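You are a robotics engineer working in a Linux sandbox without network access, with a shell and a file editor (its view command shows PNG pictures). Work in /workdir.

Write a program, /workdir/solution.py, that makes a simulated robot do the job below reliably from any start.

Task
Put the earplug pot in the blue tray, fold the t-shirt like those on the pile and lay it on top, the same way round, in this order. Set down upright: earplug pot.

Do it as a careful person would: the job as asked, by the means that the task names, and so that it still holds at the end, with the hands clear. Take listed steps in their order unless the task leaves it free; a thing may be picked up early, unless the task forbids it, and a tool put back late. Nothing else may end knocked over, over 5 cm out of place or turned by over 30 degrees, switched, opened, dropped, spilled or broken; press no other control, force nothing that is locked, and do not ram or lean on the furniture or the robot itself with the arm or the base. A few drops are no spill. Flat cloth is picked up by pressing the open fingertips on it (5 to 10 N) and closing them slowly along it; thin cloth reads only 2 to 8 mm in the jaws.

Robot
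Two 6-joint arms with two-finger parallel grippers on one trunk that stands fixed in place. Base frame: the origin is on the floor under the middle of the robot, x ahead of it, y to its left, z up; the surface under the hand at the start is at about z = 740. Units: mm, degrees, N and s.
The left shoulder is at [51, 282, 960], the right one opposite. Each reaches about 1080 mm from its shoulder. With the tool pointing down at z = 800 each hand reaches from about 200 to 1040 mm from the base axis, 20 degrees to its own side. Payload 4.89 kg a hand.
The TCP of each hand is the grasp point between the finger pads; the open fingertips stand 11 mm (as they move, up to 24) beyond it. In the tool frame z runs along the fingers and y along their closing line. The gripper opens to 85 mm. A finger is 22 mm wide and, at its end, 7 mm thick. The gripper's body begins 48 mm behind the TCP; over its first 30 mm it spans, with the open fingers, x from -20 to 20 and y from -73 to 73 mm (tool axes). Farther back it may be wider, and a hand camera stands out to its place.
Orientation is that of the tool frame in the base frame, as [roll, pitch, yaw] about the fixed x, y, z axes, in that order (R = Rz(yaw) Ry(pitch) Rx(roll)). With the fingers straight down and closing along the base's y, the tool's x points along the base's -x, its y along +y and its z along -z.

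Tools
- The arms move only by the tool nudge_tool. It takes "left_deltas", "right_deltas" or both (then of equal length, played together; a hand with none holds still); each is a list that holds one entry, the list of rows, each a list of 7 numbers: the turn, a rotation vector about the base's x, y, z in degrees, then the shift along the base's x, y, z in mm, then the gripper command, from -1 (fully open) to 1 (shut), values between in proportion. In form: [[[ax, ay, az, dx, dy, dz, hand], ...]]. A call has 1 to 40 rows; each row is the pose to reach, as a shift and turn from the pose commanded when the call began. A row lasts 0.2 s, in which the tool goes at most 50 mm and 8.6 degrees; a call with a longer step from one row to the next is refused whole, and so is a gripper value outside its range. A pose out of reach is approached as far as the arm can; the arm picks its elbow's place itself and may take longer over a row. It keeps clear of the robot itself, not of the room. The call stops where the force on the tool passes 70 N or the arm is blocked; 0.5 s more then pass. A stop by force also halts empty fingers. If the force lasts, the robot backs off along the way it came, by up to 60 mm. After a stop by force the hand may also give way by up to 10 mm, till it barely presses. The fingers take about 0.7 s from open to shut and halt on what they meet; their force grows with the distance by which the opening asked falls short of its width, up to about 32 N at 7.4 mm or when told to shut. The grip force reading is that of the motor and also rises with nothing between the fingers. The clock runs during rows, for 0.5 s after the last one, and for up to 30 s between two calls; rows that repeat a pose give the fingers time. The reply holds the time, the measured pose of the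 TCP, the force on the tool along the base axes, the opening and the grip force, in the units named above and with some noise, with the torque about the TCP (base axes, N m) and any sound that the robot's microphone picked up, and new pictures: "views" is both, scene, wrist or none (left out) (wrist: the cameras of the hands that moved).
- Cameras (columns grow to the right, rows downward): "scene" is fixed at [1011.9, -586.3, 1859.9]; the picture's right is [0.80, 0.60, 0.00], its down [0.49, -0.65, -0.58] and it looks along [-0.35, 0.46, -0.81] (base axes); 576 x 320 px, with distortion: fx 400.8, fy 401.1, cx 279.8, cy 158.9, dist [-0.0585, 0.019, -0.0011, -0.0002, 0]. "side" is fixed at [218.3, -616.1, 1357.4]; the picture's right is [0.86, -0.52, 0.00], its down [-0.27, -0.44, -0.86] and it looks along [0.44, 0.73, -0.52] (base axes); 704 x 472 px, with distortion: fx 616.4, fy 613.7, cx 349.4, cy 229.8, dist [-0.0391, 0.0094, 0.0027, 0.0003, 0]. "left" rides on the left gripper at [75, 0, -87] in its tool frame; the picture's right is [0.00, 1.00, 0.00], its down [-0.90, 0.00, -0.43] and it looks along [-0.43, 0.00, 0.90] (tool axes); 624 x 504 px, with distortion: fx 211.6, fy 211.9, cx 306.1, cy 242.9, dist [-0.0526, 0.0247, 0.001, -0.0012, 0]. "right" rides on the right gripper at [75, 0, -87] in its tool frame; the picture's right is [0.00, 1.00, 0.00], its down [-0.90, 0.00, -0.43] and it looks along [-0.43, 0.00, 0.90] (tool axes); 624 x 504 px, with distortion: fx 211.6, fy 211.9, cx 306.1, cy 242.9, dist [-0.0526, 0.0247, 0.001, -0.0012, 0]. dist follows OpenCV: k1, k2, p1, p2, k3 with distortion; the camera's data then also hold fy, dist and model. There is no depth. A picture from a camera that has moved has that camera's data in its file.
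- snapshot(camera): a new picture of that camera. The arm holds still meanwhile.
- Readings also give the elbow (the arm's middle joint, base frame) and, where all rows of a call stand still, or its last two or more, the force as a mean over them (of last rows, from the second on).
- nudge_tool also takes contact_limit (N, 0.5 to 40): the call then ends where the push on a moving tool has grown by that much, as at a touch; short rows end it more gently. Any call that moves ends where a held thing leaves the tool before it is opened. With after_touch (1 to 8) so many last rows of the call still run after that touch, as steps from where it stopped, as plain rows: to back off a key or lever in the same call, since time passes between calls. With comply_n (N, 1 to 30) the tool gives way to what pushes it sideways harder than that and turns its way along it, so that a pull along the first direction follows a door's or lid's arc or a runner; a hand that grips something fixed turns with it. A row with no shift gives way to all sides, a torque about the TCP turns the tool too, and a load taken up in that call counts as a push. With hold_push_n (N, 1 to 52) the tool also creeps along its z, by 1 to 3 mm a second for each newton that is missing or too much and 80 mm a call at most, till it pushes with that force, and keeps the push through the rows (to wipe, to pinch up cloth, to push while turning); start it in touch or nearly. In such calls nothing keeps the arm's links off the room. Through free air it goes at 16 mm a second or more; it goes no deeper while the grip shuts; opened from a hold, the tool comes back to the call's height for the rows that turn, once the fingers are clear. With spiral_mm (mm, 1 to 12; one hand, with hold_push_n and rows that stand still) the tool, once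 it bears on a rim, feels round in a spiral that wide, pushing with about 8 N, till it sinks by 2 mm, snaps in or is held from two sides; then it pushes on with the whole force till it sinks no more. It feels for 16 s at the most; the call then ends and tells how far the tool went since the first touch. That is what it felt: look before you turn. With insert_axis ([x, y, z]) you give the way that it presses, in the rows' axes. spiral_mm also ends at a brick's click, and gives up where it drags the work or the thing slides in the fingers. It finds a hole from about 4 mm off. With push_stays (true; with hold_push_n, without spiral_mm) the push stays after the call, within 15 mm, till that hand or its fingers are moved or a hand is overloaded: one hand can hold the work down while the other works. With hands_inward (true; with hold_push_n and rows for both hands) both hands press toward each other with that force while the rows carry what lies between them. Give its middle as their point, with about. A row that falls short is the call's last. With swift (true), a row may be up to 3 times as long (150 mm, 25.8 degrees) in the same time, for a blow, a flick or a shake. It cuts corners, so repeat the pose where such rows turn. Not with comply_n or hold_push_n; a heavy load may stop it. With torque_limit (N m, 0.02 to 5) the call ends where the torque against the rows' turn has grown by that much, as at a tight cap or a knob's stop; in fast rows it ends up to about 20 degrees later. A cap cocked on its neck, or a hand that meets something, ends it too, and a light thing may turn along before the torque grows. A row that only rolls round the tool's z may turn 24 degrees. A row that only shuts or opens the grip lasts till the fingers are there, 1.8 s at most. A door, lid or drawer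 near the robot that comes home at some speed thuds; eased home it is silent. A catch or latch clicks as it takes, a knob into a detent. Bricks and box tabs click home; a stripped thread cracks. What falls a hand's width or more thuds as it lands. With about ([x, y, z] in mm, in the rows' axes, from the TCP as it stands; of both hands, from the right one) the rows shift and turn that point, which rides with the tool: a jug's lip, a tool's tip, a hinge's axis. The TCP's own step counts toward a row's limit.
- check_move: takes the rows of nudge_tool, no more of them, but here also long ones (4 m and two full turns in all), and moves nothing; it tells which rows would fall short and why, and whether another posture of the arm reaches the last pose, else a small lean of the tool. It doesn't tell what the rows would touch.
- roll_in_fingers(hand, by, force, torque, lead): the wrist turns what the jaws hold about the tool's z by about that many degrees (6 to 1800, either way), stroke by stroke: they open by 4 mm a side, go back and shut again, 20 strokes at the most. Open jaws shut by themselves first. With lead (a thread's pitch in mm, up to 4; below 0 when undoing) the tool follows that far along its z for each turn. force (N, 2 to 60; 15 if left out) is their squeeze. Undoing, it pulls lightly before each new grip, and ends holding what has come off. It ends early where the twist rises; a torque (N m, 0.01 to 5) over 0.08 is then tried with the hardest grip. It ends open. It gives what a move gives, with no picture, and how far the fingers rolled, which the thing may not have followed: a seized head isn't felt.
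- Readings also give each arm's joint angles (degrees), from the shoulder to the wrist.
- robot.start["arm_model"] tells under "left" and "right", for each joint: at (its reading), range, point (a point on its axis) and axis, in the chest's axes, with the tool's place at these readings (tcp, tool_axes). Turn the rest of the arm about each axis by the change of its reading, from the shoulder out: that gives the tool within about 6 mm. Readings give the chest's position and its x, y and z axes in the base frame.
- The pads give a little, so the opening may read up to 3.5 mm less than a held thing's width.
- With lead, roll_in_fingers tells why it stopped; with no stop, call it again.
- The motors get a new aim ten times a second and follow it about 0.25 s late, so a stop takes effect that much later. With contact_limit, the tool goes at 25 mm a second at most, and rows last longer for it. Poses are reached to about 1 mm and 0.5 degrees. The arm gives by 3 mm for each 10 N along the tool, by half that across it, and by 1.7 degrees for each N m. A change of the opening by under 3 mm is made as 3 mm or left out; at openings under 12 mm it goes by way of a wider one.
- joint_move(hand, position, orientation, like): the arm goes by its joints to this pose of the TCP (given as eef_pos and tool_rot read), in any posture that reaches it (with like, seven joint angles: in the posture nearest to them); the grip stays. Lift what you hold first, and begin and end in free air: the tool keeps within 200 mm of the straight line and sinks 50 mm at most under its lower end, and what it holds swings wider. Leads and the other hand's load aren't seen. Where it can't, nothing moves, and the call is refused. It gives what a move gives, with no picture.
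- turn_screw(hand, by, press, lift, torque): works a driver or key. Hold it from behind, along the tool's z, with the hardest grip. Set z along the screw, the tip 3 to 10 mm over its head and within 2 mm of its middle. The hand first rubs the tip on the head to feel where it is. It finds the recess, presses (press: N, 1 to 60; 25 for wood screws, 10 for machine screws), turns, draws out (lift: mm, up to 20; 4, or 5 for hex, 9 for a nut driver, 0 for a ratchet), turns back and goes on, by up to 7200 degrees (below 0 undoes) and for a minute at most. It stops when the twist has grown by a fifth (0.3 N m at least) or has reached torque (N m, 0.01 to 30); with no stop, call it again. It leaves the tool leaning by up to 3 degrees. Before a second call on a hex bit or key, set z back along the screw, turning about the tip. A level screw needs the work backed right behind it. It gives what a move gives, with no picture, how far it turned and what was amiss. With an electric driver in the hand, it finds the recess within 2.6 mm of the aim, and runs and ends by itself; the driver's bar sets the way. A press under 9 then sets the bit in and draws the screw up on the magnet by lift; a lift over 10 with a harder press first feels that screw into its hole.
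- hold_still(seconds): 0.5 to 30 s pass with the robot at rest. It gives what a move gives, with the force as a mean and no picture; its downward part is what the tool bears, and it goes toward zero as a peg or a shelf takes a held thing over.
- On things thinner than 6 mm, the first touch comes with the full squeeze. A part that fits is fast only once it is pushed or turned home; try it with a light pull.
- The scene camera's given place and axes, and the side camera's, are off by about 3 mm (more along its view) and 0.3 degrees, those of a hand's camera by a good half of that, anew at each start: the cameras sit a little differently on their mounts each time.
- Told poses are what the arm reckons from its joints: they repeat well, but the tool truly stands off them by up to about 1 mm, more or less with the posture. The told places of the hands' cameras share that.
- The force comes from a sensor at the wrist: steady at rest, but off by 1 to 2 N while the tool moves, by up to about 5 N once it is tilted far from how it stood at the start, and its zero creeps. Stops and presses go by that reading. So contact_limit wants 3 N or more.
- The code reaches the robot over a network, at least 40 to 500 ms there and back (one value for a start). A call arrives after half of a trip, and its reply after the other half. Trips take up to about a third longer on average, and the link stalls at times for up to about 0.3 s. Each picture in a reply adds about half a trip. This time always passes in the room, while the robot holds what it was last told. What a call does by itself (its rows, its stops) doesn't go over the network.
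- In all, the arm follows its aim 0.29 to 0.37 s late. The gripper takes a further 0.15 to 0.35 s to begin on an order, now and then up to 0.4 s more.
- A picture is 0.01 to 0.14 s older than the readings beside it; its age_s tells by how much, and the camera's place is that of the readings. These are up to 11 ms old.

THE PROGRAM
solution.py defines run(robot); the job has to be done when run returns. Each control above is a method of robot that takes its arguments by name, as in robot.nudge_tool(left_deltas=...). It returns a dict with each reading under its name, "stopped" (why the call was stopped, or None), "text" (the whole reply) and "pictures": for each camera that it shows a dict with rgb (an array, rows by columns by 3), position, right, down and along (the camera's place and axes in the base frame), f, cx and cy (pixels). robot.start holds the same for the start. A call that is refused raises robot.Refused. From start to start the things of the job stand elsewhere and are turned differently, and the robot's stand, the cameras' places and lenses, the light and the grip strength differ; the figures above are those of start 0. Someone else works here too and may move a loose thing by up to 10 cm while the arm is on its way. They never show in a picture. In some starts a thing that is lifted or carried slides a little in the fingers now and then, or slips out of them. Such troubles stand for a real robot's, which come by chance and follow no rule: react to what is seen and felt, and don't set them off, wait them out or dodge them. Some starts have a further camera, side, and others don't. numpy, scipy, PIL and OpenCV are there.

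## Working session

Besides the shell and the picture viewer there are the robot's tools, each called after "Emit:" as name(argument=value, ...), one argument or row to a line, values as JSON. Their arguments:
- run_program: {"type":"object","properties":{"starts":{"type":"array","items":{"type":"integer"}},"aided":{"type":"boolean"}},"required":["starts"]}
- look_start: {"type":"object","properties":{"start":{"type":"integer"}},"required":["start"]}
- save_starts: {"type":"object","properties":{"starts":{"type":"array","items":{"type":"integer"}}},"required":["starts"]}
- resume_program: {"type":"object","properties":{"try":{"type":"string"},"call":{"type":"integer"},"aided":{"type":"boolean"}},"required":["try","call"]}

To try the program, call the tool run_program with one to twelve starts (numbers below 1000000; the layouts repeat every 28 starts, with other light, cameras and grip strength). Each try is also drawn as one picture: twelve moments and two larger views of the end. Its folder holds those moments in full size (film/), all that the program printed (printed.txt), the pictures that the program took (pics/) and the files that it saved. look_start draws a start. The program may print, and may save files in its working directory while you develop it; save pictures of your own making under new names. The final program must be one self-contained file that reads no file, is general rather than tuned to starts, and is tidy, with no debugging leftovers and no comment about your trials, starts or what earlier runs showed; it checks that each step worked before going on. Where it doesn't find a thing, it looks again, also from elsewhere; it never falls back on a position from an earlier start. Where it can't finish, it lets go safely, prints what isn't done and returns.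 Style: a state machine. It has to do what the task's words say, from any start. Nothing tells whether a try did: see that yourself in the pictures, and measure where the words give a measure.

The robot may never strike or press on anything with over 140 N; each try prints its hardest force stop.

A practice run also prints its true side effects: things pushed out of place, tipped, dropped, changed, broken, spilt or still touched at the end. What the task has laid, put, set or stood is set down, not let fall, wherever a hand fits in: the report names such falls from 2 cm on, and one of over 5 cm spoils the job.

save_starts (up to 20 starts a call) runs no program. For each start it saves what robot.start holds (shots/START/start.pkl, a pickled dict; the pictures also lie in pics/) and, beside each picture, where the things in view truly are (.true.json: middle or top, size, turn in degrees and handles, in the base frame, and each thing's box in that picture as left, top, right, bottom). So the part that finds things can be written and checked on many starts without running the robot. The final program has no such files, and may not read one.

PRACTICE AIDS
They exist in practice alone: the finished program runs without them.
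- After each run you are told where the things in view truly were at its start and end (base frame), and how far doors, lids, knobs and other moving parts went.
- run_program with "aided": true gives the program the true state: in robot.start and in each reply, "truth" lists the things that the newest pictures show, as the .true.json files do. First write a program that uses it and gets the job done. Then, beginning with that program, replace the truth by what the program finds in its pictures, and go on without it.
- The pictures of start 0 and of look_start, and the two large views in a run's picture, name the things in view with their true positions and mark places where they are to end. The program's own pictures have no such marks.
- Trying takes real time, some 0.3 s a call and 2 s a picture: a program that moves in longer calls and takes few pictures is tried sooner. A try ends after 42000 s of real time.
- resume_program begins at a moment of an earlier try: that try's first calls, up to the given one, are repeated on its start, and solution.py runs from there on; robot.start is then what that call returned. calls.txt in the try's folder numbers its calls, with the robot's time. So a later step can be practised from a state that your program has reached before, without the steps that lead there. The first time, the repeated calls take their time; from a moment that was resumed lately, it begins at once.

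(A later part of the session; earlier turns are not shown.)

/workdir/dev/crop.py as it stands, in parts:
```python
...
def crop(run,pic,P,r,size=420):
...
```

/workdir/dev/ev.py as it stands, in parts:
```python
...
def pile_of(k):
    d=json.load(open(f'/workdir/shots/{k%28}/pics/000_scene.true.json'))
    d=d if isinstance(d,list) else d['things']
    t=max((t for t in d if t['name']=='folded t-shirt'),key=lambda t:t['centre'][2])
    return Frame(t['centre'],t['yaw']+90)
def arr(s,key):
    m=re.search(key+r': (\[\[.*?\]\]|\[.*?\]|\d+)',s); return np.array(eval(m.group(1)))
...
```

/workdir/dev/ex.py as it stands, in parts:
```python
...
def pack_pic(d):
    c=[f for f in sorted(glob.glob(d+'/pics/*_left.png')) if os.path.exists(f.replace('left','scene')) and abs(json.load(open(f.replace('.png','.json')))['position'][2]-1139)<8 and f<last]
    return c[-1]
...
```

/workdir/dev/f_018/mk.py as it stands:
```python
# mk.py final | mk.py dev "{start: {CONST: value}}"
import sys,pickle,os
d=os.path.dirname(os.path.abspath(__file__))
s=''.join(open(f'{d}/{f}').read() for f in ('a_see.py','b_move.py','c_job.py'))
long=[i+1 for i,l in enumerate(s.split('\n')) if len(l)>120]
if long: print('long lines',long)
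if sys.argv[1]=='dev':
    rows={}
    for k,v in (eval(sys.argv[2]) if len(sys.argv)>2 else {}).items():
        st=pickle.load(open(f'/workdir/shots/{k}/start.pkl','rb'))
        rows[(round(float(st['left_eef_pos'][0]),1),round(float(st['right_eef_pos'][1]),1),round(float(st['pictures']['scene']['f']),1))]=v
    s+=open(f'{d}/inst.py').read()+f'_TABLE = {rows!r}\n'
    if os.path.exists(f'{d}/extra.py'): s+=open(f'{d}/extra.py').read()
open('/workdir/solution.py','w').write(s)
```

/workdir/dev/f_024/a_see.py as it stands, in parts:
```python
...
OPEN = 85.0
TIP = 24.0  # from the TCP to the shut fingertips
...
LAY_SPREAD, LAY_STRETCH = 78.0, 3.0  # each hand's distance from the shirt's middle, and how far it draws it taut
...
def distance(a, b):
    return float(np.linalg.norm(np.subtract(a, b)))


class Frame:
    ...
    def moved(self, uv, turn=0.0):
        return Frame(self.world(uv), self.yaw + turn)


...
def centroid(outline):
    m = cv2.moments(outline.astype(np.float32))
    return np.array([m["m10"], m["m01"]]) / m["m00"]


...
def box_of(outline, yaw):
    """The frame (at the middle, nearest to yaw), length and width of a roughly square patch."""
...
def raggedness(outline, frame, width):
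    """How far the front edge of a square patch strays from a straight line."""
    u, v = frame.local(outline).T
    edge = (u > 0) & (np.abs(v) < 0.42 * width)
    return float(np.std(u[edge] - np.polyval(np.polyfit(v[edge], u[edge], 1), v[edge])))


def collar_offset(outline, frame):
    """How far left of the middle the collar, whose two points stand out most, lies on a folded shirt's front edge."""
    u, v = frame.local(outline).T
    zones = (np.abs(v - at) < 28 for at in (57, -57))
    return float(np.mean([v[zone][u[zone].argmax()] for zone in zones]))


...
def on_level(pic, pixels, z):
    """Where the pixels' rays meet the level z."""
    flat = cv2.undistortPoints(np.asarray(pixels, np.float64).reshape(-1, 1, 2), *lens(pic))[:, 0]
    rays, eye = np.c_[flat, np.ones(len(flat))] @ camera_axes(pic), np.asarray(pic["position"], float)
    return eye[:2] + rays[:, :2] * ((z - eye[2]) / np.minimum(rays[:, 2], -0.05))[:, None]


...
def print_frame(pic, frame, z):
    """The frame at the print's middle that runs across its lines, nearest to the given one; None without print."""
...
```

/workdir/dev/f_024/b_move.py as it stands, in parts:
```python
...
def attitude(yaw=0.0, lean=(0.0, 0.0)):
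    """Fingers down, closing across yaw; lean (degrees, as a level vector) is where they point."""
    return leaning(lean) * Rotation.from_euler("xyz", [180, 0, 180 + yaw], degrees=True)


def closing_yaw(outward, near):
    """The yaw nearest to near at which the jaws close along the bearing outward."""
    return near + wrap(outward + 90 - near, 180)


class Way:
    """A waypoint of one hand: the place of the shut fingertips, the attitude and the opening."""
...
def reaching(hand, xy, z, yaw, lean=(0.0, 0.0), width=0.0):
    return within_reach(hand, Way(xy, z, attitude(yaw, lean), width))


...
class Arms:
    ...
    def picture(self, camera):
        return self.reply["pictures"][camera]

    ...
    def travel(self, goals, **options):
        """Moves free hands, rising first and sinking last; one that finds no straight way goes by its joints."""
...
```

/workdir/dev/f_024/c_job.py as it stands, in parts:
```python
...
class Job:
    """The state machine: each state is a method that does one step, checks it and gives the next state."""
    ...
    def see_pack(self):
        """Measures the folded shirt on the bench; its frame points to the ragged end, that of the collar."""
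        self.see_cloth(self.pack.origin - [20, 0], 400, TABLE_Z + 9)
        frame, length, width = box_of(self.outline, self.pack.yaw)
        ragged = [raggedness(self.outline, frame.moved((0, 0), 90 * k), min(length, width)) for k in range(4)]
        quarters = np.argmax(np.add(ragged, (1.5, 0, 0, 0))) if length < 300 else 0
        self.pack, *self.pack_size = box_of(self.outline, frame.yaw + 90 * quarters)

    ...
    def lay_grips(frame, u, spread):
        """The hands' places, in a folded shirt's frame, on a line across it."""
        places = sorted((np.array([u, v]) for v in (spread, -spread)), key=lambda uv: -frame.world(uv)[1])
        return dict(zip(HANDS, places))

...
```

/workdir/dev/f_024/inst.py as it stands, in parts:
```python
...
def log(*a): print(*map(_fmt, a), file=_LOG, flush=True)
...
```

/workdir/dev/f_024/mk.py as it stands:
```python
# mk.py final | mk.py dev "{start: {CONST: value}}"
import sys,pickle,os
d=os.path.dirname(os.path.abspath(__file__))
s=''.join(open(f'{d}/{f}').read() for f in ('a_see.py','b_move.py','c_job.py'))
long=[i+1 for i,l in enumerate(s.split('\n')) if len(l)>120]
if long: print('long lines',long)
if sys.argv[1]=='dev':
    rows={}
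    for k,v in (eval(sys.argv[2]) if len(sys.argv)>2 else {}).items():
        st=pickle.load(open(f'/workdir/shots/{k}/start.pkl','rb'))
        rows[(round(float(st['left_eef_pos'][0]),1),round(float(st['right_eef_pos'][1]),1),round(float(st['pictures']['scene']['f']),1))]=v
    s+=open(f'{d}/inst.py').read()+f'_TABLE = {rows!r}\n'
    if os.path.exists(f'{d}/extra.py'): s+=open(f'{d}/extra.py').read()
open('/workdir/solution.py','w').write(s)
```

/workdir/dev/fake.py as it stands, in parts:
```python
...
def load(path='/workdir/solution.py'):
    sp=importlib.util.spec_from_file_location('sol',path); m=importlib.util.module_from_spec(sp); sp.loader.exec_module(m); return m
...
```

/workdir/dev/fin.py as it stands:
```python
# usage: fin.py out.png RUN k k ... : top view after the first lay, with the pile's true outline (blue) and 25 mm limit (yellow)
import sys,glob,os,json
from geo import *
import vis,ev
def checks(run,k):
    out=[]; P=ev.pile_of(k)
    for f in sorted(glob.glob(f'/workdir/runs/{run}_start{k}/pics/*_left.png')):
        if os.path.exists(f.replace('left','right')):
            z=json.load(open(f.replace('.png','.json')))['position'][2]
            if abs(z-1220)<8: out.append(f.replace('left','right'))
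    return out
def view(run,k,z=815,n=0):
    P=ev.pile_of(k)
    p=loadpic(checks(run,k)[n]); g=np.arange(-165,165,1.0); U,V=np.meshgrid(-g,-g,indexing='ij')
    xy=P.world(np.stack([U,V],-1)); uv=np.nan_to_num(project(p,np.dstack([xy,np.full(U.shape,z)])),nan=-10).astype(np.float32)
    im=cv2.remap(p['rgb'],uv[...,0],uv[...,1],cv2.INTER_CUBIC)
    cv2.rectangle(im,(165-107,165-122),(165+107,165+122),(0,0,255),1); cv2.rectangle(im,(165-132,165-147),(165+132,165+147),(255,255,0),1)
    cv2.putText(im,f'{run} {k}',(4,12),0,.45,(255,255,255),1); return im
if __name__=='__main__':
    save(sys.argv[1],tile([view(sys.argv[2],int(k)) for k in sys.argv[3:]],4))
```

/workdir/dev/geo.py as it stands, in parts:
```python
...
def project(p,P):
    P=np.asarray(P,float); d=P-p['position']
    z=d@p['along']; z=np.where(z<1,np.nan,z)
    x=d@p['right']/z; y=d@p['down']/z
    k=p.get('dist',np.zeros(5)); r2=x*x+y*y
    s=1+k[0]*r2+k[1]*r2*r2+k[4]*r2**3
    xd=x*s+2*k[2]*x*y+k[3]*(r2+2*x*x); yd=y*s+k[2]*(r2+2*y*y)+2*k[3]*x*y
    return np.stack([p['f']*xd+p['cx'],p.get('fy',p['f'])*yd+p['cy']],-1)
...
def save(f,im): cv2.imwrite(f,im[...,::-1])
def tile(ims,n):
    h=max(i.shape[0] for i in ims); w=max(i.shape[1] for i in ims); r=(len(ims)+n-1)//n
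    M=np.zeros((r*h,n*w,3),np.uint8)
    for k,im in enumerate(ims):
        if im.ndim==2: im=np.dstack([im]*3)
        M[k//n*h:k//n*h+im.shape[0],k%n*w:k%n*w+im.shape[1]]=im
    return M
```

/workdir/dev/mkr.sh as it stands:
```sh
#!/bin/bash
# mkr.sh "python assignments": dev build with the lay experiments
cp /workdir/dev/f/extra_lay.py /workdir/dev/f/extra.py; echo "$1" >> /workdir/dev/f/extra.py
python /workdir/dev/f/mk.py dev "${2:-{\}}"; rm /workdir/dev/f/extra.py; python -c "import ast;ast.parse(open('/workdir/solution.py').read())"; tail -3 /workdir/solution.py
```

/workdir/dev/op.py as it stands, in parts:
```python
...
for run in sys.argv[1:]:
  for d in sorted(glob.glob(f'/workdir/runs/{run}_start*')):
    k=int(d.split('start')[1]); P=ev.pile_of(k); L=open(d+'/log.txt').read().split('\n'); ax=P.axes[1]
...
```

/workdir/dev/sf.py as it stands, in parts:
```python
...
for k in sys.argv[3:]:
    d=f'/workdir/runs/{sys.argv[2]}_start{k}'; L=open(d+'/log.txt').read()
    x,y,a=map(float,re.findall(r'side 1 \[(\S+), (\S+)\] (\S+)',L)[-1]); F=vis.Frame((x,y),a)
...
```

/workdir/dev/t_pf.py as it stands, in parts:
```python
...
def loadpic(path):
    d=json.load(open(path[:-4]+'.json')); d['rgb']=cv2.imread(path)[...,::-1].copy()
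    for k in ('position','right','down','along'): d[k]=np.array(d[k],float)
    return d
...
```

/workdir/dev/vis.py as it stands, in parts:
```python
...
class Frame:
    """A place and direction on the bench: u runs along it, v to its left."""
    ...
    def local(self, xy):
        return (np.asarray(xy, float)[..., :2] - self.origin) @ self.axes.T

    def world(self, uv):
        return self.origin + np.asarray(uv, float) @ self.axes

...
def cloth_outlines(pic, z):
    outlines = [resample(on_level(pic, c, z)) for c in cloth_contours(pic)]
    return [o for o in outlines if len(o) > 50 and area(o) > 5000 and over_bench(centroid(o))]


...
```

Emit:
resume_program(
  try="024_start23",
  call=31,
  aided=true,
)

```text
start 23: the program ran to its end; ended at 161 s after 26 calls; force stops 0; side effects: none; picture: runs/026_start23/film.png
truly, at the start (base frame, mm): earplug pot middle [717.0, -14.0, 766.0], turned -116.0 degrees; tray top [716.0, -133.0, 744.0], turned -80.0 degrees; small t-shirt middle [641.0, 387.0, 742.0], its own corners (two of the hem, then the upper outer ends) [[375.0, 213.0, 742.0], [388.0, 578.0, 742.0], [777.0, 656.0, 743.0], [758.0, 108.0, 743.0]], the middle of its top edge [865.0, 379.0, 742.0], 100% lying open; folded t-shirt middle [470.0, -53.0, 792.0], turned -88.0 degrees; blue tray middle [716.0, -133.0, 757.0], turned -80.0 degrees; folded t-shirt middle [478.0, -46.0, 771.0], turned -87.0 degrees; folded t-shirt middle [470.0, -54.0, 750.0], turned -90.0 degrees; carton middle [1000.0, -250.0, 810.0], turned -94.0 degrees
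truly, at the end (base frame, mm): earplug pot middle [715.0, -131.0, 770.0], turned -77.0 degrees; tray top [716.0, -133.0, 744.0], turned -80.0 degrees; small t-shirt middle [455.0, -55.0, 813.0], its own corners (two of the hem, then the upper outer ends) [[532.0, 7.0, 807.0], [540.0, -114.0, 807.0], [531.0, -26.0, 803.0], [534.0, -75.0, 811.0]], the middle of its top edge [593.0, -43.0, 803.0], 31% lying open; folded t-shirt middle [471.0, -55.0, 792.0], turned -87.0 degrees; folded t-shirt middle [478.0, -46.0, 771.0], turned -87.0 degrees; folded t-shirt middle [470.0, -54.0, 750.0], turned -90.0 degrees; blue tray middle [716.0, -133.0, 757.0], turned -80.0 degrees
```

```bash
cd /workdir/dev; cut -c1-420 ../runs/026_start23/log.txt; ls ../runs/026_start23/pics
```

```text
variant {ROWS_OVER: 12, ROWS_DOWN: 10, OLD_LAY: False, CREEP: 8}
  t=103.7 (1246) see_cloth/look: l [644,246,1029] d[0,0,0] s597 F[0.3,0.4,0.0] w85.2 g0.0 | r [515,-53,1050] d[0,0,1] s588 F[0.6,-0.4,0.3] w85.2 g0.0  
      true earplug pot (715, -131, 770, 0)
      true folded t-shirt (471, -55, 792, 0)
      true blue tray (716, -133, 757, 0)
pack [586.1, 244.8] -175.3 (261.4, 195.9) 0.92 ({cen: [603,248,752], cor: [[724,166,761],[699,355,762],[471,336,749],[480,149,750]], top: 785, own: [[500,255,745],[528,197,748],[547,276,749],[569,188,749]], nec: [468,232,742]})
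== lift_pack
pile [468.2, -58.2] 3.7 (236.4, 210.9) 800.0 True
  t=108.4 (1274) lift_pack/pinch: l [695,332,752] d[0,1,0] s564 F[0.3,-0.1,0.7] w50.0 g0.1 | r [710,177,752] d[0,0,0] s764 F[0.5,0.6,0.3] w49.6 g0.0  
  t=112.4 (1391) lift_pack/pinch: l [673,329,748] d[1,-1,-4] s539 F[2.2,-0.1,5.8] w8.0 g22.2 | r [687,176,747] d[0,2,-4] s745 F[2.1,1.3,5.6] w8.8 g11.8  
  t=113.8 (1433) lift_pack/carry: l [643,327,816] d[-1,0,-2] s527 F[0.3,-0.3,0.4] w7.6 g22.4 | r [659,171,814] d[-1,0,-4] s729 F[0.1,0.6,-0.4] w8.0 g9.8  
hanging ({cen: [592,248,768], cor: [[665,158,833],[646,348,832],[469,337,749],[479,149,749]], top: 842, own: [[499,258,746],[527,198,748],[545,278,749],[568,189,749]], nec: [467,233,742]})
== lay_pack
  t=115.8 (1502) lay_pack/carry: l [560,319,1059] d[0,0,0] s567 F[0.0,-0.3,-0.3] w7.6 g22.3 | r [575,164,1060] d[0,0,0] s743 F[0.6,0.1,0.0] w8.0 g9.4  
hanging ({cen: [565,249,968], cor: [[590,159,1017],[556,361,868],[516,331,895],[522,167,887]], top: 1087, own: [[548,292,870],[569,209,875],[554,295,905],[587,218,901]], nec: [585,255,832]})
creep 116.8 ({cen: [560,248,968], cor: [[581,150,1078],[558,346,952],[511,336,882],[515,163,889]], top: 1087, own: [[538,291,871],[559,208,875],[546,295,905],[577,217,900]], nec: [566,252,831]})
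creep 117.8 ({cen: [560,248,968], cor: [[581,150,1078],[559,346,952],[511,336,882],[515,163,889]], top: 1087, own: [[538,291,871],[559,208,875],[546,295,905],[577,217,900]], nec: [567,252,831]})
creep 118.8 ({cen: [561,248,968], cor: [[581,150,1078],[549,355,892],[512,336,882],[517,164,889]], top: 1087, own: [[540,291,871],[561,208,875],[547,295,905],[579,217,900]], nec: [569,252,831]})
creep 119.9 ({cen: [561,248,968], cor: [[581,150,1078],[559,346,952],[512,336,882],[516,163,889]], top: 1087, own: [[539,291,871],[560,208,875],[547,295,905],[578,217,900]], nec: [569,252,831]})
creep 120.9 ({cen: [561,248,968], cor: [[581,150,1078],[559,346,952],[512,336,882],[517,163,889]], top: 1087, own: [[539,291,871],[560,208,875],[547,295,905],[578,217,900]], nec: [569,252,831]})
creep 121.9 ({cen: [561,248,968], cor: [[581,150,1078],[559,346,952],[512,336,882],[517,163,889]], top: 1087, own: [[539,291,871],[560,208,875],[547,295,905],[578,217,900]], nec: [569,252,831]})
creep 122.9 ({cen: [561,248,968], cor: [[581,150,1078],[559,346,952],[512,336,882],[517,163,889]], top: 1087, own: [[539,291,871],[560,208,875],[547,295,905],[578,217,900]], nec: [569,252,831]})
creep 123.9 ({cen: [561,248,968], cor: [[581,150,1078],[559,346,952],[512,336,882],[517,163,889]], top: 1087, own: [[539,291,871],[560,208,875],[547,295,905],[578,217,900]], nec: [569,252,831]})
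== lay_pack
  t=128.4 (1871) lay_pack/carry: l [600,31,1059] d[0,0,0] s662 F[0.0,-0.8,-0.2] w7.6 g22.2 | r [612,-130,1060] d[0,0,0] s626 F[0.4,0.8,0.0] w8.0 g9.9  
hanging ({cen: [602,-45,965], cor: [[623,-142,927],[592,68,865],[552,45,894],[559,-138,884]], top: 1084, own: [[585,3,869],[601,-101,869],[584,-18,890],[618,-73,900]], nec: [611,-42,831]})
  t=133.3 (2034) lay_pack/carry: l [367,16,824] d[0,0,0] s347 F[0.4,-0.6,1.2] w7.6 g22.0 | r [377,-146,824] d[0,-1,0] s227 F[-0.8,-0.9,1.0] w8.0 g9.8  
hanging ({cen: [457,-55,815], cor: [[588,-158,804],[564,69,803],[360,37,811],[372,-159,838]], top: 846, own: [[532,6,807],[539,-114,807],[531,-26,803],[533,-75,811]], nec: [594,-43,801]})
  t=139.3 (2175) lay_pack/release: l [321,14,874] d[0,1,0] s346 F[0.1,0.5,-0.1] w0.0 g18.9 | r [331,-148,873] d[0,0,0] s220 F[-0.8,-2.2,0.1] w0.0 g17.4  
== pat_pack
  t=141.0 (2181) pat_pack: l [361,16,862] d[0,0,0] s421 F[0.0,0.2,0.3] w24.0 g0.0 | r [372,-146,862] d[0,0,0] s338 F[0.5,-0.5,0.4] w23.6 g0.0  
  t=144.3 (2248) pat_pack: l [362,15,811] d[1,-1,7] s401 F[-0.7,0.7,3.4] w24.0 g0.6 | r [373,-145,811] d[1,1,7] s313 F[0.2,-0.7,1.7] w23.6 g0.1 FAIL stopped in row 12 (left hand): the force on the tool changed by as much as was asked; the 
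  t=145.6 (2279) pat_pack: l [361,16,861] d[-1,0,-1] s421 F[0.1,0.2,0.3] w24.0 g0.0 | r [372,-146,862] d[0,-1,0] s338 F[0.6,-0.1,0.1] w23.6 g0.0  
  t=147.6 (2284) pat_pack: l [414,20,862] d[0,1,0] s450 F[-0.1,0.2,0.5] w40.0 g0.1 | r [424,-142,862] d[0,0,0] s378 F[0.3,-0.2,0.1] w39.6 g0.1  
  t=150.9 (2346) pat_pack: l [415,19,810] d[1,0,6] s432 F[-0.2,0.4,3.1] w40.0 g0.5 | r [426,-142,810] d[1,0,6] s356 F[0.1,-0.3,2.9] w40.0 g0.7 FAIL stopped in row 12 (left hand): the force on the tool changed by as much as was asked; the 
  t=152.3 (2383) pat_pack: l [414,20,861] d[-1,0,-1] s450 F[-0.1,0.3,0.3] w40.0 g0.2 | r [424,-142,861] d[0,0,-1] s378 F[0.6,0.1,-0.1] w39.6 g0.2  
== check_pile
  t=155.8 (2394) check_pile/look: l [645,378,1109] d[0,0,0] s628 F[-0.2,0.3,-0.1] w85.2 g0.1 | r [513,-58,1049] d[0,1,0] s584 F[0.5,-0.2,-0.2] w85.2 g0.3  
final [[14.2, 6.1], [8.1, 15.1]] [11.3, 6.3] 0.85 True ({cen: [455,-55,813], cor: [[588,-159,805],[565,68,803],[332,29,810],[342,-153,807]], top: 834, own: [[532,7,807],[540,-114,807],[531,-26,803],[534,-75,811]], nec: [593,-43,803]})
full ({name: small t-shirt, centre: (455.0, -55.0, 813.0), corners: ((588.0, -159.0, 805.0), (565.0, 68.0, 803.0), (332.0, 29.0, 810.0), (342.0, -153.0, 807.0)), top_z: 834.0, own_corners: ((532.0, 7.0, 807.0), (540.0, -114.0, 807.0), (531.0, -26.0, 803.0), (534.0, -75.0, 811.0)), lies_open: 0.31, neck: (593.0, -43.0, 803.0)})
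  t=158.4 (2403) check_pile: r [656,64,949] d[0,-1,0] s704 F[0.5,-0.5,0.3] w85.2 g0.0  
corner 120 110 [468.2, -58.2] 3.7 [581.5, 60.1, 1060.9] ({name: small t-shirt, centre: (455.0, -55.0, 813.0), corners: ((588.0, -159.0, 805.0), (565.0, 68.0, 803.0), (332.0, 29.0, 810.0), (342.0, -153.0, 807.0)), top_z: 834.0, own_corners: ((532.0, 7.0, 807.0), (540.0, -114.0, 807.0), (531.0, -26.0, 803.0), (534.0, -75.0, 811.0)), lies_open: 0.31, neck: (593.0, -43.0, 803.0)}) {}
  t=161.2 (2411) check_pile: r [430,-171,950] d[0,0,1] s414 F[0.5,0.3,-0.1] w85.2 g0.0  
corner -120 -110 [468.2, -58.2] 3.7 [354.8, -174.6, 1060.6] ({name: small t-shirt, centre: (455.0, -55.0, 813.0), corners: ((588.0, -159.0, 805.0), (565.0, 68.0, 803.0), (332.0, 29.0, 810.0), (342.0, -153.0, 807.0)), top_z: 834.0, own_corners: ((532.0, 7.0, 807.0), (540.0, -114.0, 807.0), (531.0, -26.0, 803.0), (534.0, -75.0, 811.0)), lies_open: 0.31, neck: (593.0, -43.0, 803.0)}) {}
046_left.json
046_left.png
046_right.json
046_right.png
046_scene.json
046_scene.png
047_left.json
047_left.png
047_right.json
047_right.png
047_scene.json
047_scene.png
048_scene.json
048_scene.png
050_scene.json
050_scene.png
051_scene.json
051_scene.png
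052_scene.json
052_scene.png
053_scene.json
053_scene.png
054_scene.json
054_scene.png
055_scene.json
055_scene.png
056_scene.json
056_scene.png
057_scene.json
057_scene.png
058_scene.json
058_scene.png
059_scene.json
059_scene.png
060_left.json
060_left.png
060_right.json
060_right.png
060_scene.json
060_scene.png
061_scene.json
061_scene.png
071_left.json
071_left.png
071_right.json
071_right.png
071_scene.json
071_scene.png
072_side.json
072_side.png
073_right.json
073_right.png
074_right.json
074_right.png
```

```bash
cd /workdir/dev; cat > f/extra_lay.py <<'E'

# ---- lay experiments ----
LEAN_IN, RESUME = {"left": 0, "right": 12}, None
def over_pile(self, hand, u, height, lean=0.0):
    pile = self.pile
    uv = self.lay_grips(pile, u, LAY_SPREAD + LAY_STRETCH)[hand]
    inward = -np.sign(uv[1]) * LEAN_IN[hand] if height > 10 else 0
    yaw = closing_yaw(pile.yaw, -90 if hand == "left" else 90)
    return reaching(hand, pile.world(uv), self.pile_top + height, yaw, pile.axes[0] * lean + pile.axes[1] * inward)
Job.over_pile = over_pile

def extents(job):
    pile = job.pile
    for u, v in ((120, 110), (-120, -110)):
        way = Way(pile.world((u + 75, v)), job.pile_top + 260 - 87 - TIP, attitude(pile.yaw), OPEN)
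        job.arms.travel({"right": way}, views="wrist"); pic = job.arms.picture("right")
        uv = pile.local(max(cloth_outlines(pic, 808), key=area))
        log("corner", uv.max(0) if u > 0 else uv.min(0))
_check = Job.check_pile
def check_pile(self):
    r = _check(self)
    with suppress(Exception): extents(self)
    return None if RESUME else r
Job.check_pile = check_pile
_run2 = run
def run(robot):
    if not RESUME: return _run2(robot)
    log("variant", {k: globals()[k] for k in "LEAN_IN LAY_STRETCH".split()})
    job = Job(robot); T = RESUME
    job.pile, job.pile_top, job.tray, job.pack = Frame(*T["pile"]), 800.0, Frame(*T["tray"]), Frame(*T["pack"])
    job.pile_size, job.bench_from, job.eye = [236, 208], 300, np.array([570., 378])
    job.see_pack(); state = job.lift_pack
    for _ in range(8):
        if state: state = state()
E
cat > rel.py <<'E'
# rel.py RUN_start.. : hem corners and cuffs across the shirt, from the neck, at each stage; the final corners in the pile's frame
import sys,re,numpy as np,ev
from vis import Frame
for run in sys.argv[1:]:
    k=int(run.split('start')[1]); P=ev.pile_of(k); L=open(f'/workdir/runs/{run}/log.txt').read().split('\n')
    pack=[l for l in L if l.startswith('pack')][-1]; yaw=float(pack.split(']')[1].split()[0])+180
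    hang=[l for l in L if l.startswith('hanging')]; fin=[l for l in L if l.startswith('final') and 'cor' in l]
    out=[]
    for l,y in [(pack,yaw),(hang[-3],yaw),(hang[-2],P.yaw),(fin[-1],P.yaw)]:
        out.append(Frame(ev.arr(l,'nec'),y).local(ev.arr(l,'own'))[:,1].round().astype(int).tolist())
    c=ev.arr(fin[-1],'cor'); uv=P.local(c); o=np.argsort(np.arctan2(uv[:,1],uv[:,0]))
    cs=[np.array(eval(l.split(' ',1)[1])) for l in L if l.startswith('corner [')]
    print(run,L[0][8:90],'\n   ',*out,'\n    cor',uv[o].round().astype(int).tolist(),'neck',P.local(ev.arr(fin[-1],'nec')).round(),'top',ev.arr(fin[-1],'top'),'ext',*cs,'size',(cs[0]-cs[1]).round() if len(cs)==2 else '')
E
python rel.py 026_start23 023_start56 023_start58 023_start62 023_start65 023_start66 023_start67
python - <<'E'
from nk2 import *
P=m.Frame((468.2,-58.2),3.7)
for f in ('073','074'):
    p=loadpic(f'/workdir/runs/026_start23/pics/{f}_right.png'); uv=P.local(max(m.cloth_outlines(p,808),key=m.area)); print(uv.max(0),uv.min(0))
E
./mkr.sh "LEAN_IN=dict(left=12,right=18); RESUME=dict(pile=((470,-53),2),tray=((716,-133),10),pack=((589,246),182))"
```

```text
026_start23 {ROWS_OVER: 12, ROWS_DOWN: 10, OLD_LAY: False, CREEP: 8} 
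    [20, -40, 37, -52] [40, -45, 42, -37] [46, -59, 25, -31] [52, -69, 19, -30] 
    cor [[-131, -95], [114, -110], [99, 118], [-135, 87]] neck [123.   6.] top 834 ext size 
023_start56 {HANG_SLACK: 10.5} 
    [26, -15, 59, -50] [46, -33, 53, -50] [55, -49, 42, -40] [54, -51, 34, -43] 
    cor [[-127, -97], [110, -115], [103, 103], [-127, 93]] neck [118.  -1.] top 834 ext size 
023_start58 {HANG_SLACK: 10.5} 
    [35, -15, 43, -27] [62, -31, 45, -31] [67, -44, 41, -30] [72, -47, 36, -27] 
    cor [[-113, -94], [123, -92], [108, 109], [-118, 95]] neck [124.   4.] top 837 ext size 
023_start62 {HANG_SLACK: 10.5} 
    [5, -57, 17, -47] [23, -59, 29, -47] [27, -75, 19, -43] [32, -101, -3, -38] 
    cor [[-133, -94], [108, -113], [111, 97], [-128, 84]] neck [120.   2.] top 832 ext size 
023_start65 {HANG_SLACK: 10.5} 
    [39, -24, 56, -51] [30, -36, 56, -51] [37, -55, 40, -45] [36, -68, 31, -47] 
    cor [[-117, -98], [109, -114], [111, 105], [-117, 99]] neck [123.   1.] top 832 ext size 
023_start66 {HANG_SLACK: 10.5} 
    [10, -36, 44, -38] [33, -39, 47, -40] [28, -55, 38, -41] [35, -58, 34, -40] 
    cor [[-126, -88], [107, -114], [123, 102], [-114, 96]] neck [126.  -3.] top 834 ext size 
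023_start67 {HANG_SLACK: 10.5} 
    [29, -21, 41, -40] [33, -33, 48, -44] [41, -42, 44, -42] [39, -47, 39, -40] 
    cor [[-122, -91], [113, -110], [114, 88], [-116, 88]] neck [120.  -6.] top 834 ext size 
[137.4578822  124.86911959] [   4.9839466  -126.65095568]
[129.2173103 132.3319855] [-136.14709266 -115.27388718]
    for _ in range(8):
        if state: state = state()
LEAN_IN=dict(left=12,right=18); RESUME=dict(pile=((470,-53),2),tray=((716,-133),10),pack=((589,246),182))
```

Emit:
resume_program(
  try="024_start23",
  call=31,
  aided=true,
)

```text
start 23: the program ran to its end; ended at 153 s after 17 calls; force stops 0; side effects: none; picture: runs/027_start23/film.png
truly, at the start (base frame, mm): earplug pot middle [717.0, -14.0, 766.0], turned -116.0 degrees; tray top [716.0, -133.0, 744.0], turned -80.0 degrees; small t-shirt middle [641.0, 387.0, 742.0], its own corners (two of the hem, then the upper outer ends) [[375.0, 213.0, 742.0], [388.0, 578.0, 742.0], [777.0, 656.0, 743.0], [758.0, 108.0, 743.0]], the middle of its top edge [865.0, 379.0, 742.0], 100% lying open; folded t-shirt middle [470.0, -53.0, 792.0], turned -88.0 degrees; blue tray middle [716.0, -133.0, 757.0], turned -80.0 degrees; folded t-shirt middle [478.0, -46.0, 771.0], turned -87.0 degrees; folded t-shirt middle [470.0, -54.0, 750.0], turned -90.0 degrees; carton middle [1000.0, -250.0, 810.0], turned -94.0 degrees
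truly, at the end (base frame, mm): earplug pot middle [715.0, -131.0, 770.0], turned -77.0 degrees; tray top [716.0, -133.0, 744.0], turned -80.0 degrees; small t-shirt middle [453.0, -54.0, 814.0], its own corners (two of the hem, then the upper outer ends) [[525.0, -2.0, 807.0], [539.0, -95.0, 807.0], [510.0, -4.0, 813.0], [528.0, -86.0, 815.0]], the middle of its top edge [592.0, -43.0, 803.0], 31% lying open; folded t-shirt middle [471.0, -55.0, 792.0], turned -87.0 degrees; folded t-shirt middle [478.0, -46.0, 771.0], turned -87.0 degrees; folded t-shirt middle [470.0, -54.0, 750.0], turned -90.0 degrees; blue tray middle [716.0, -133.0, 757.0], turned -80.0 degrees
```

```bash
cd /workdir/dev; python rel.py 026_start23 027_start23; grep "carry\|release" ../runs/027_start23/log.txt | cut -c1-200; cat > cmp.py <<'E'
# cmp.py out.png RUN_startK ... : top view and oblique view of each
import sys,glob
from geo import *
import fin,ev,crop
a,b=[],[]
for r in sys.argv[2:]:
    run,k=r.split('_start'); k=int(k); P=ev.pile_of(k); a.append(fin.view(run,k,812))
    fs=sorted(glob.glob(f'/workdir/runs/{r}/pics/*_side.png'))
    f=fs[-1] if fs and int(fs[-1].split('/')[-1][:3])>10 else sorted(glob.glob(f'/workdir/runs/{r}/pics/*_scene.png'))[-1]
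    b.append(crop.crop(r,f.split('/')[-1][:-4],[*P.origin,800],200,330))
ims=[]
for i in range(0,len(a),4): 
    pad=[np.zeros_like(a[0])]*(4-len(a[i:i+4])); ims+=a[i:i+4]+pad+b[i:i+4]+pad
save(sys.argv[1],tile(ims,4))
E
python cmp.py o.png 024_start23 026_start23 027_start23
```

```text
026_start23 {ROWS_OVER: 12, ROWS_DOWN: 10, OLD_LAY: False, CREEP: 8} 
    [20, -40, 37, -52] [40, -45, 42, -37] [46, -59, 25, -31] [52, -69, 19, -30] 
    cor [[-131, -95], [114, -110], [99, 118], [-135, 87]] neck [123.   6.] top 834 ext size 
027_start23 {LEAN_IN: {left: 12, right: 18}, LAY_STRETCH: 3.0} 
    [20, -40, 37, -52] [39, -43, 44, -45] [37, -41, 45, -39] [43, -50, 42, -41] 
    cor [[-125, -97], [119, -100], [100, 119], [-137, 87]] neck [122.   6.] top 834 ext [138.  120.3] [-138.4 -104.5] size [276. 225.]
  t=115.2 (348) lift_pack/carry: l [559,319,989] d[-1,0,-3] s525 F[0.7,0.0,0.2] w7.6 g22.4 | r [574,163,987] d[-1,-1,-4] s712 F[0.2,0.6,-0.2] w8.0 g10.9  
  t=119.8 (475) lay_pack/carry: l [602,31,1059] d[1,-1,0] s626 F[0.0,-1.4,0.2] w7.6 g22.3 | r [612,-130,1059] d[0,0,0] s593 F[0.0,2.1,-0.6] w8.0 g10.5  
  t=124.6 (646) lay_pack/carry: l [366,17,824] d[-1,0,0] s298 F[0.8,-2.3,1.0] w7.6 g22.3 | r [378,-145,824] d[0,0,0] s182 F[-0.7,1.1,0.5] w7.6 g10.5  
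  t=130.6 (759) lay_pack/release: l [320,24,873] d[0,0,0] s284 F[0.1,0.1,0.3] w0.0 g18.8 | r [336,-160,874] d[0,0,0] s188 F[-0.8,-1.8,0.3] w0.0 g18.0  
```

View /workdir/dev/o.png

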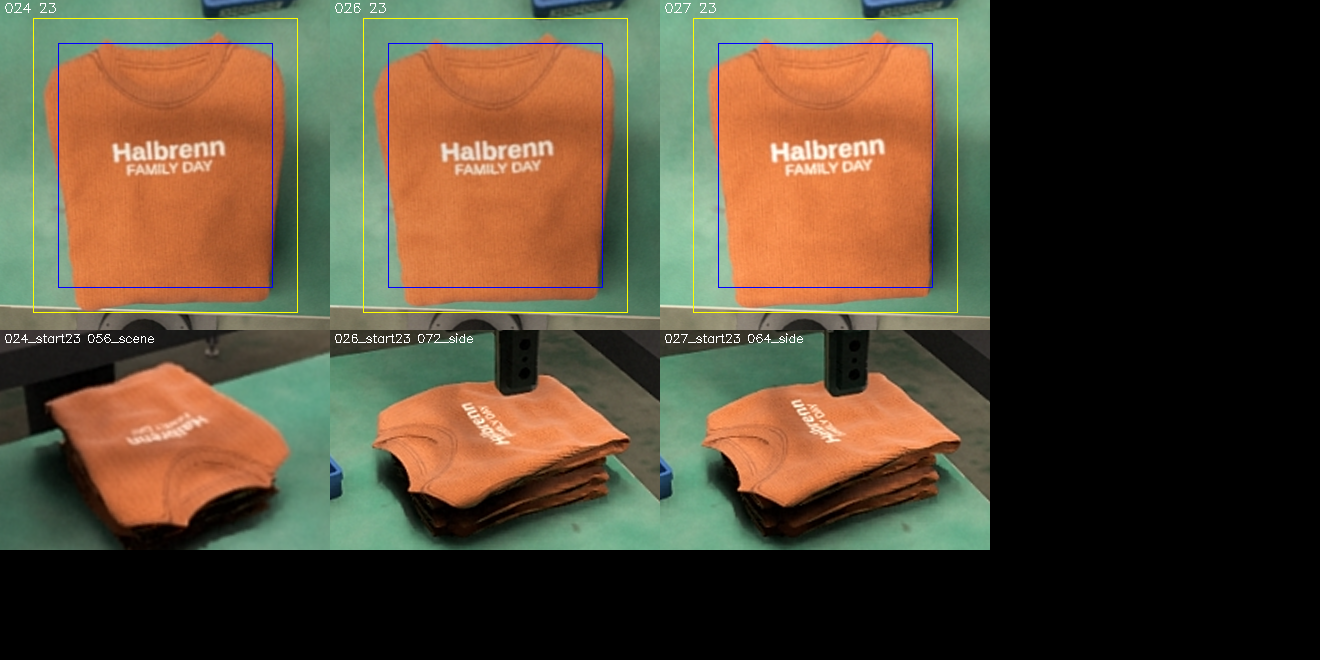

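```bash
cd /workdir/dev; cat > pv.py <<'E'
# pv.py out.png RUN k ... : the pack on the bench just after the half fold, from above
from nk2 import *
import json
ims=[]
for k in map(int,sys.argv[3:]):
    d=f'/workdir/runs/{sys.argv[2]}_start{k}'; P=ev.pile_of(k)
    f=[f for f in sorted(glob.glob(d+'/pics/*_left.png')) if abs(json.load(open(f.replace('.png','.json')))['position'][2]-1139)<8][0]
    q=loadpic(f); o=max([x for x in m.cloth_outlines(q,749) if m.distance(m.centroid(x),P.origin)>150],key=m.area); fr,L,W=m.box_of(o,0)
    g=np.arange(-165,165,1.0); U,V=np.meshgrid(-g,-g,indexing='ij')
    uv=np.nan_to_num(project(q,np.dstack([fr.world(np.stack([U,V],-1)),np.full(U.shape,752)])),nan=-10).astype(np.float32)
    im=cv2.remap(q['rgb'],uv[...,0],uv[...,1],cv2.INTER_CUBIC); cv2.putText(im,f'{k} L{L:.0f} W{W:.0f}',(4,12),0,.45,(255,255,255),1); ims.append(im)
save(sys.argv[1],tile(ims,4))
E
python pv.py o.png 024 14 15 16 17 18 19 20 21 22 23
```

```text
(no output)
```

View /workdir/dev/o.png

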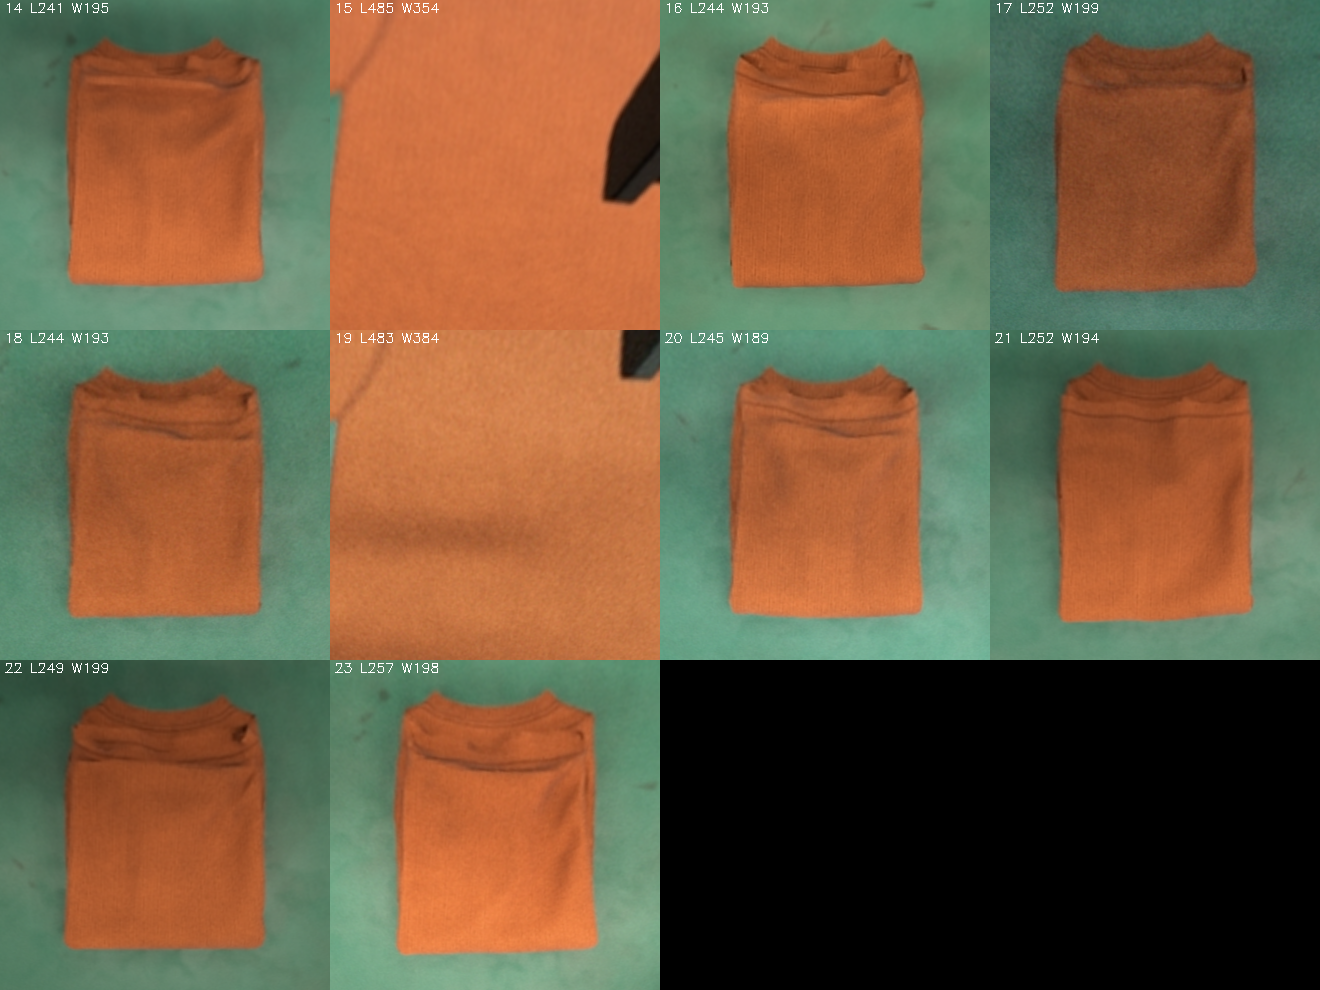

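```bash
cd /workdir/dev; cat > co.py <<'E'
from nk2 import *
import json
A=[]
for run in sys.argv[1:]:
  for d in sorted(glob.glob(f'/workdir/runs/{run}_start*')):
    k=int(d.split('start')[1]); P=ev.pile_of(k)
    if k==117: continue
    fs=[(f,json.load(open(f.replace('.png','.json')))['position'][2]) for f in sorted(glob.glob(d+'/pics/*_left.png'))]
    def outl(f,z): return max([x for x in m.cloth_outlines(loadpic(f),z) if m.distance(m.centroid(x),P.origin)>150],key=m.area)
    s=outl([f for f,z in fs if abs(z-1260)<8][-1],744); fr,L,W=m.box_of(s,0); cs=m.collar_offset(s,fr)
    pk=[f for f,z in fs if abs(z-1139)<8]
    o1=outl(pk[-2],749); f1=m.box_of(o1,0)[0]; o=outl(pk[-1],749); f2,L2,W2=m.box_of(o,P.yaw+180)
    c=fin.checks(run,k)[0]; pf=m.print_frame(loadpic(c),m.Frame(P.origin,P.yaw),822)
    rag=[m.raggedness(o,f2.moved((0,0),90*q),min(L2,W2)) for q in range(4)]
    A.append((k,cs,m.collar_offset(o1,f1),m.collar_offset(o,f2),P.local(pf.origin)[1],L,*rag))
A=np.array(A); np.set_printoptions(suppress=True,linewidth=150); print(A.round(1)); print(A.mean(0).round(1),A.std(0).round(1)); print(np.corrcoef(A[:,1:5].T).round(2)); print((A[:,1]-A[:,3]).std())
E
python co.py 022 023 024; grep -n "collar_offset\|raggedness\|HEM_SHORT\|HANG_SLACK\|SLEEVE_SLACK" f/[abc]_*.py
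```

```text
[[112.    4.1   3.4   4.   -7.7 491.    5.2   0.6   0.8   0.4]
 [114.    2.    3.6   3.   -6.1 488.3   4.9   0.5   0.8   0.6]
 [115.    5.3   4.2   4.    7.1 487.8   5.2   1.1   0.8   1.8]
 [118.   10.    3.9   3.    2.9 492.6   5.    0.4   0.6   0.8]
 [119.   -4.7  -2.3  -2.8  -8.6 485.6   4.8   1.    1.5   0.4]
 [121.    1.7   3.5   2.4   0.3 487.8   4.9   1.3   0.6   1.7]
 [123.    8.6   1.2   1.5  16.9 490.6   5.2   0.4   0.6   0.7]
 [125.    5.1   4.    1.6   0.4 489.2   4.8   1.4   0.8   0.6]
 [ 29.    5.9   9.    6.7  15.  486.4   5.5   0.4   1.5   1.4]
 [ 32.    6.7   6.    5.4  -7.3 488.8   5.    1.2   0.4   0.8]
 [ 38.    4.2   5.2   0.2  -5.3 489.2   4.8   1.4   1.2   0.7]
 [ 56.    4.7   3.9   3.   -8.8 488.1   4.8   1.    0.8   0.8]
 [ 58.    1.5   6.5   6.4   0.7 491.8   5.    1.6   0.5   0.8]
 [ 62.   -0.7  -7.5  -7.4   2.4 488.7   5.    0.4   1.5   1.5]
 [ 65.   -0.2  -0.   -2.3   2.2 486.3   4.8   1.1   0.5   0.4]
 [ 66.    4.2   3.    3.2   0.4 489.1   4.8   2.    0.5   0.9]
 [ 67.    1.2  -1.6  -3.8  -4.7 489.6   4.8   2.2   1.2   2.1]
 [ 84.    4.5   2.1   2.4   3.5 490.8   4.9   1.7   0.6   0.9]
 [ 86.    1.1   4.4   3.2   4.  488.3   4.9   0.6   0.9   0.6]
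 [ 90.    7.1   5.9   4.6   0.9 490.9   4.8   1.    0.8   0.4]
 [ 93.    4.1   6.9   6.3   0.  492.1   4.9   1.2   0.9   0.7]
 [ 94.    0.5  -0.1  -3.8  -4.9 493.9   4.9   0.9   0.3   0.6]
 [ 95.    1.2  -2.7  -2.9  -5.5 488.6   4.7   1.3   0.6   1. ]
 [ 14.    7.3   5.1   4.2   5.  491.2   4.8   0.8   1.2   0.9]
 [ 15.    0.3  -3.4  -3.8  -2.4 486.9   4.9   0.9   0.7   1.5]
 [ 16.   -4.1  -1.9  -2.3  -9.1 492.8   4.7   1.6   0.6   0.7]
 [ 17.    4.9   2.7   3.2  -5.9 491.4   4.8   1.4   1.1   0.4]
 [ 18.    2.9   2.    3.1 -10.6 488.1   4.8   0.8   0.5   1.3]
 [ 19.    0.1  -1.   -2.4   6.3 488.8   4.5   1.1   1.1   1.4]
 [ 20.   -1.8   0.2  -5.4  -5.7 490.5   4.9   0.9   1.4   1. ]
 [ 21.   -2.7   1.4   0.6   1.2 492.    4.7   1.6   1.1   0.4]
 [ 22.   -2.   -0.2  -2.9   1.8 491.    5.1   1.5   0.3   0.4]
 [ 23.    4.4   3.1   4.7  -0.6 490.3   4.8   1.5   0.7   0.7]]
[ 65.1   2.7   2.1   1.1  -0.7 489.7   4.9   1.1   0.8   0.9] [39.6  3.5  3.4  3.7  6.4  2.   0.2  0.4  0.3  0.4]
[[1.   0.64 0.68 0.37]
 [0.64 1.   0.91 0.22]
 [0.68 0.91 1.   0.21]
 [0.37 0.22 0.21 1.  ]]
2.9146962042267477
f/a_see.py:36:HANG_SLACK = 12.0  # a side fold opens while the shirt hangs, so it is made this much narrower than the pile
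f/a_see.py:37:SLEEVE_SLACK = {-1: 9.0, 1: 14.0}  # for each side, how much farther out than the hem the cuff is folded over
f/a_see.py:38:HEM_SHORT = 18.0  # the hem is laid this far short of the shoulders
f/a_see.py:148:def raggedness(outline, frame, width):
f/a_see.py:155:def collar_offset(outline, frame):
f/c_job.py:291:        ragged = [raggedness(self.outline, frame.moved((0, 0), 90 * k), min(length, width)) for k in range(4)]
f/c_job.py:358:            line = self.pile_size[1] / 2 - HANG_SLACK + (SLEEVE_SLACK[side] if hand == "left" else 0)
f/c_job.py:389:        land = u.max() - HEM_SHORT - EDGE_INSET
f/c_job.py:422:        misfit = np.abs(np.subtract(self.pack_size, self.pile_size) - (8, -HANG_SLACK)).max()
f/c_job.py:470:        skew = bearing((self.pack_size[0], collar_offset(self.outline, self.pack)))
```

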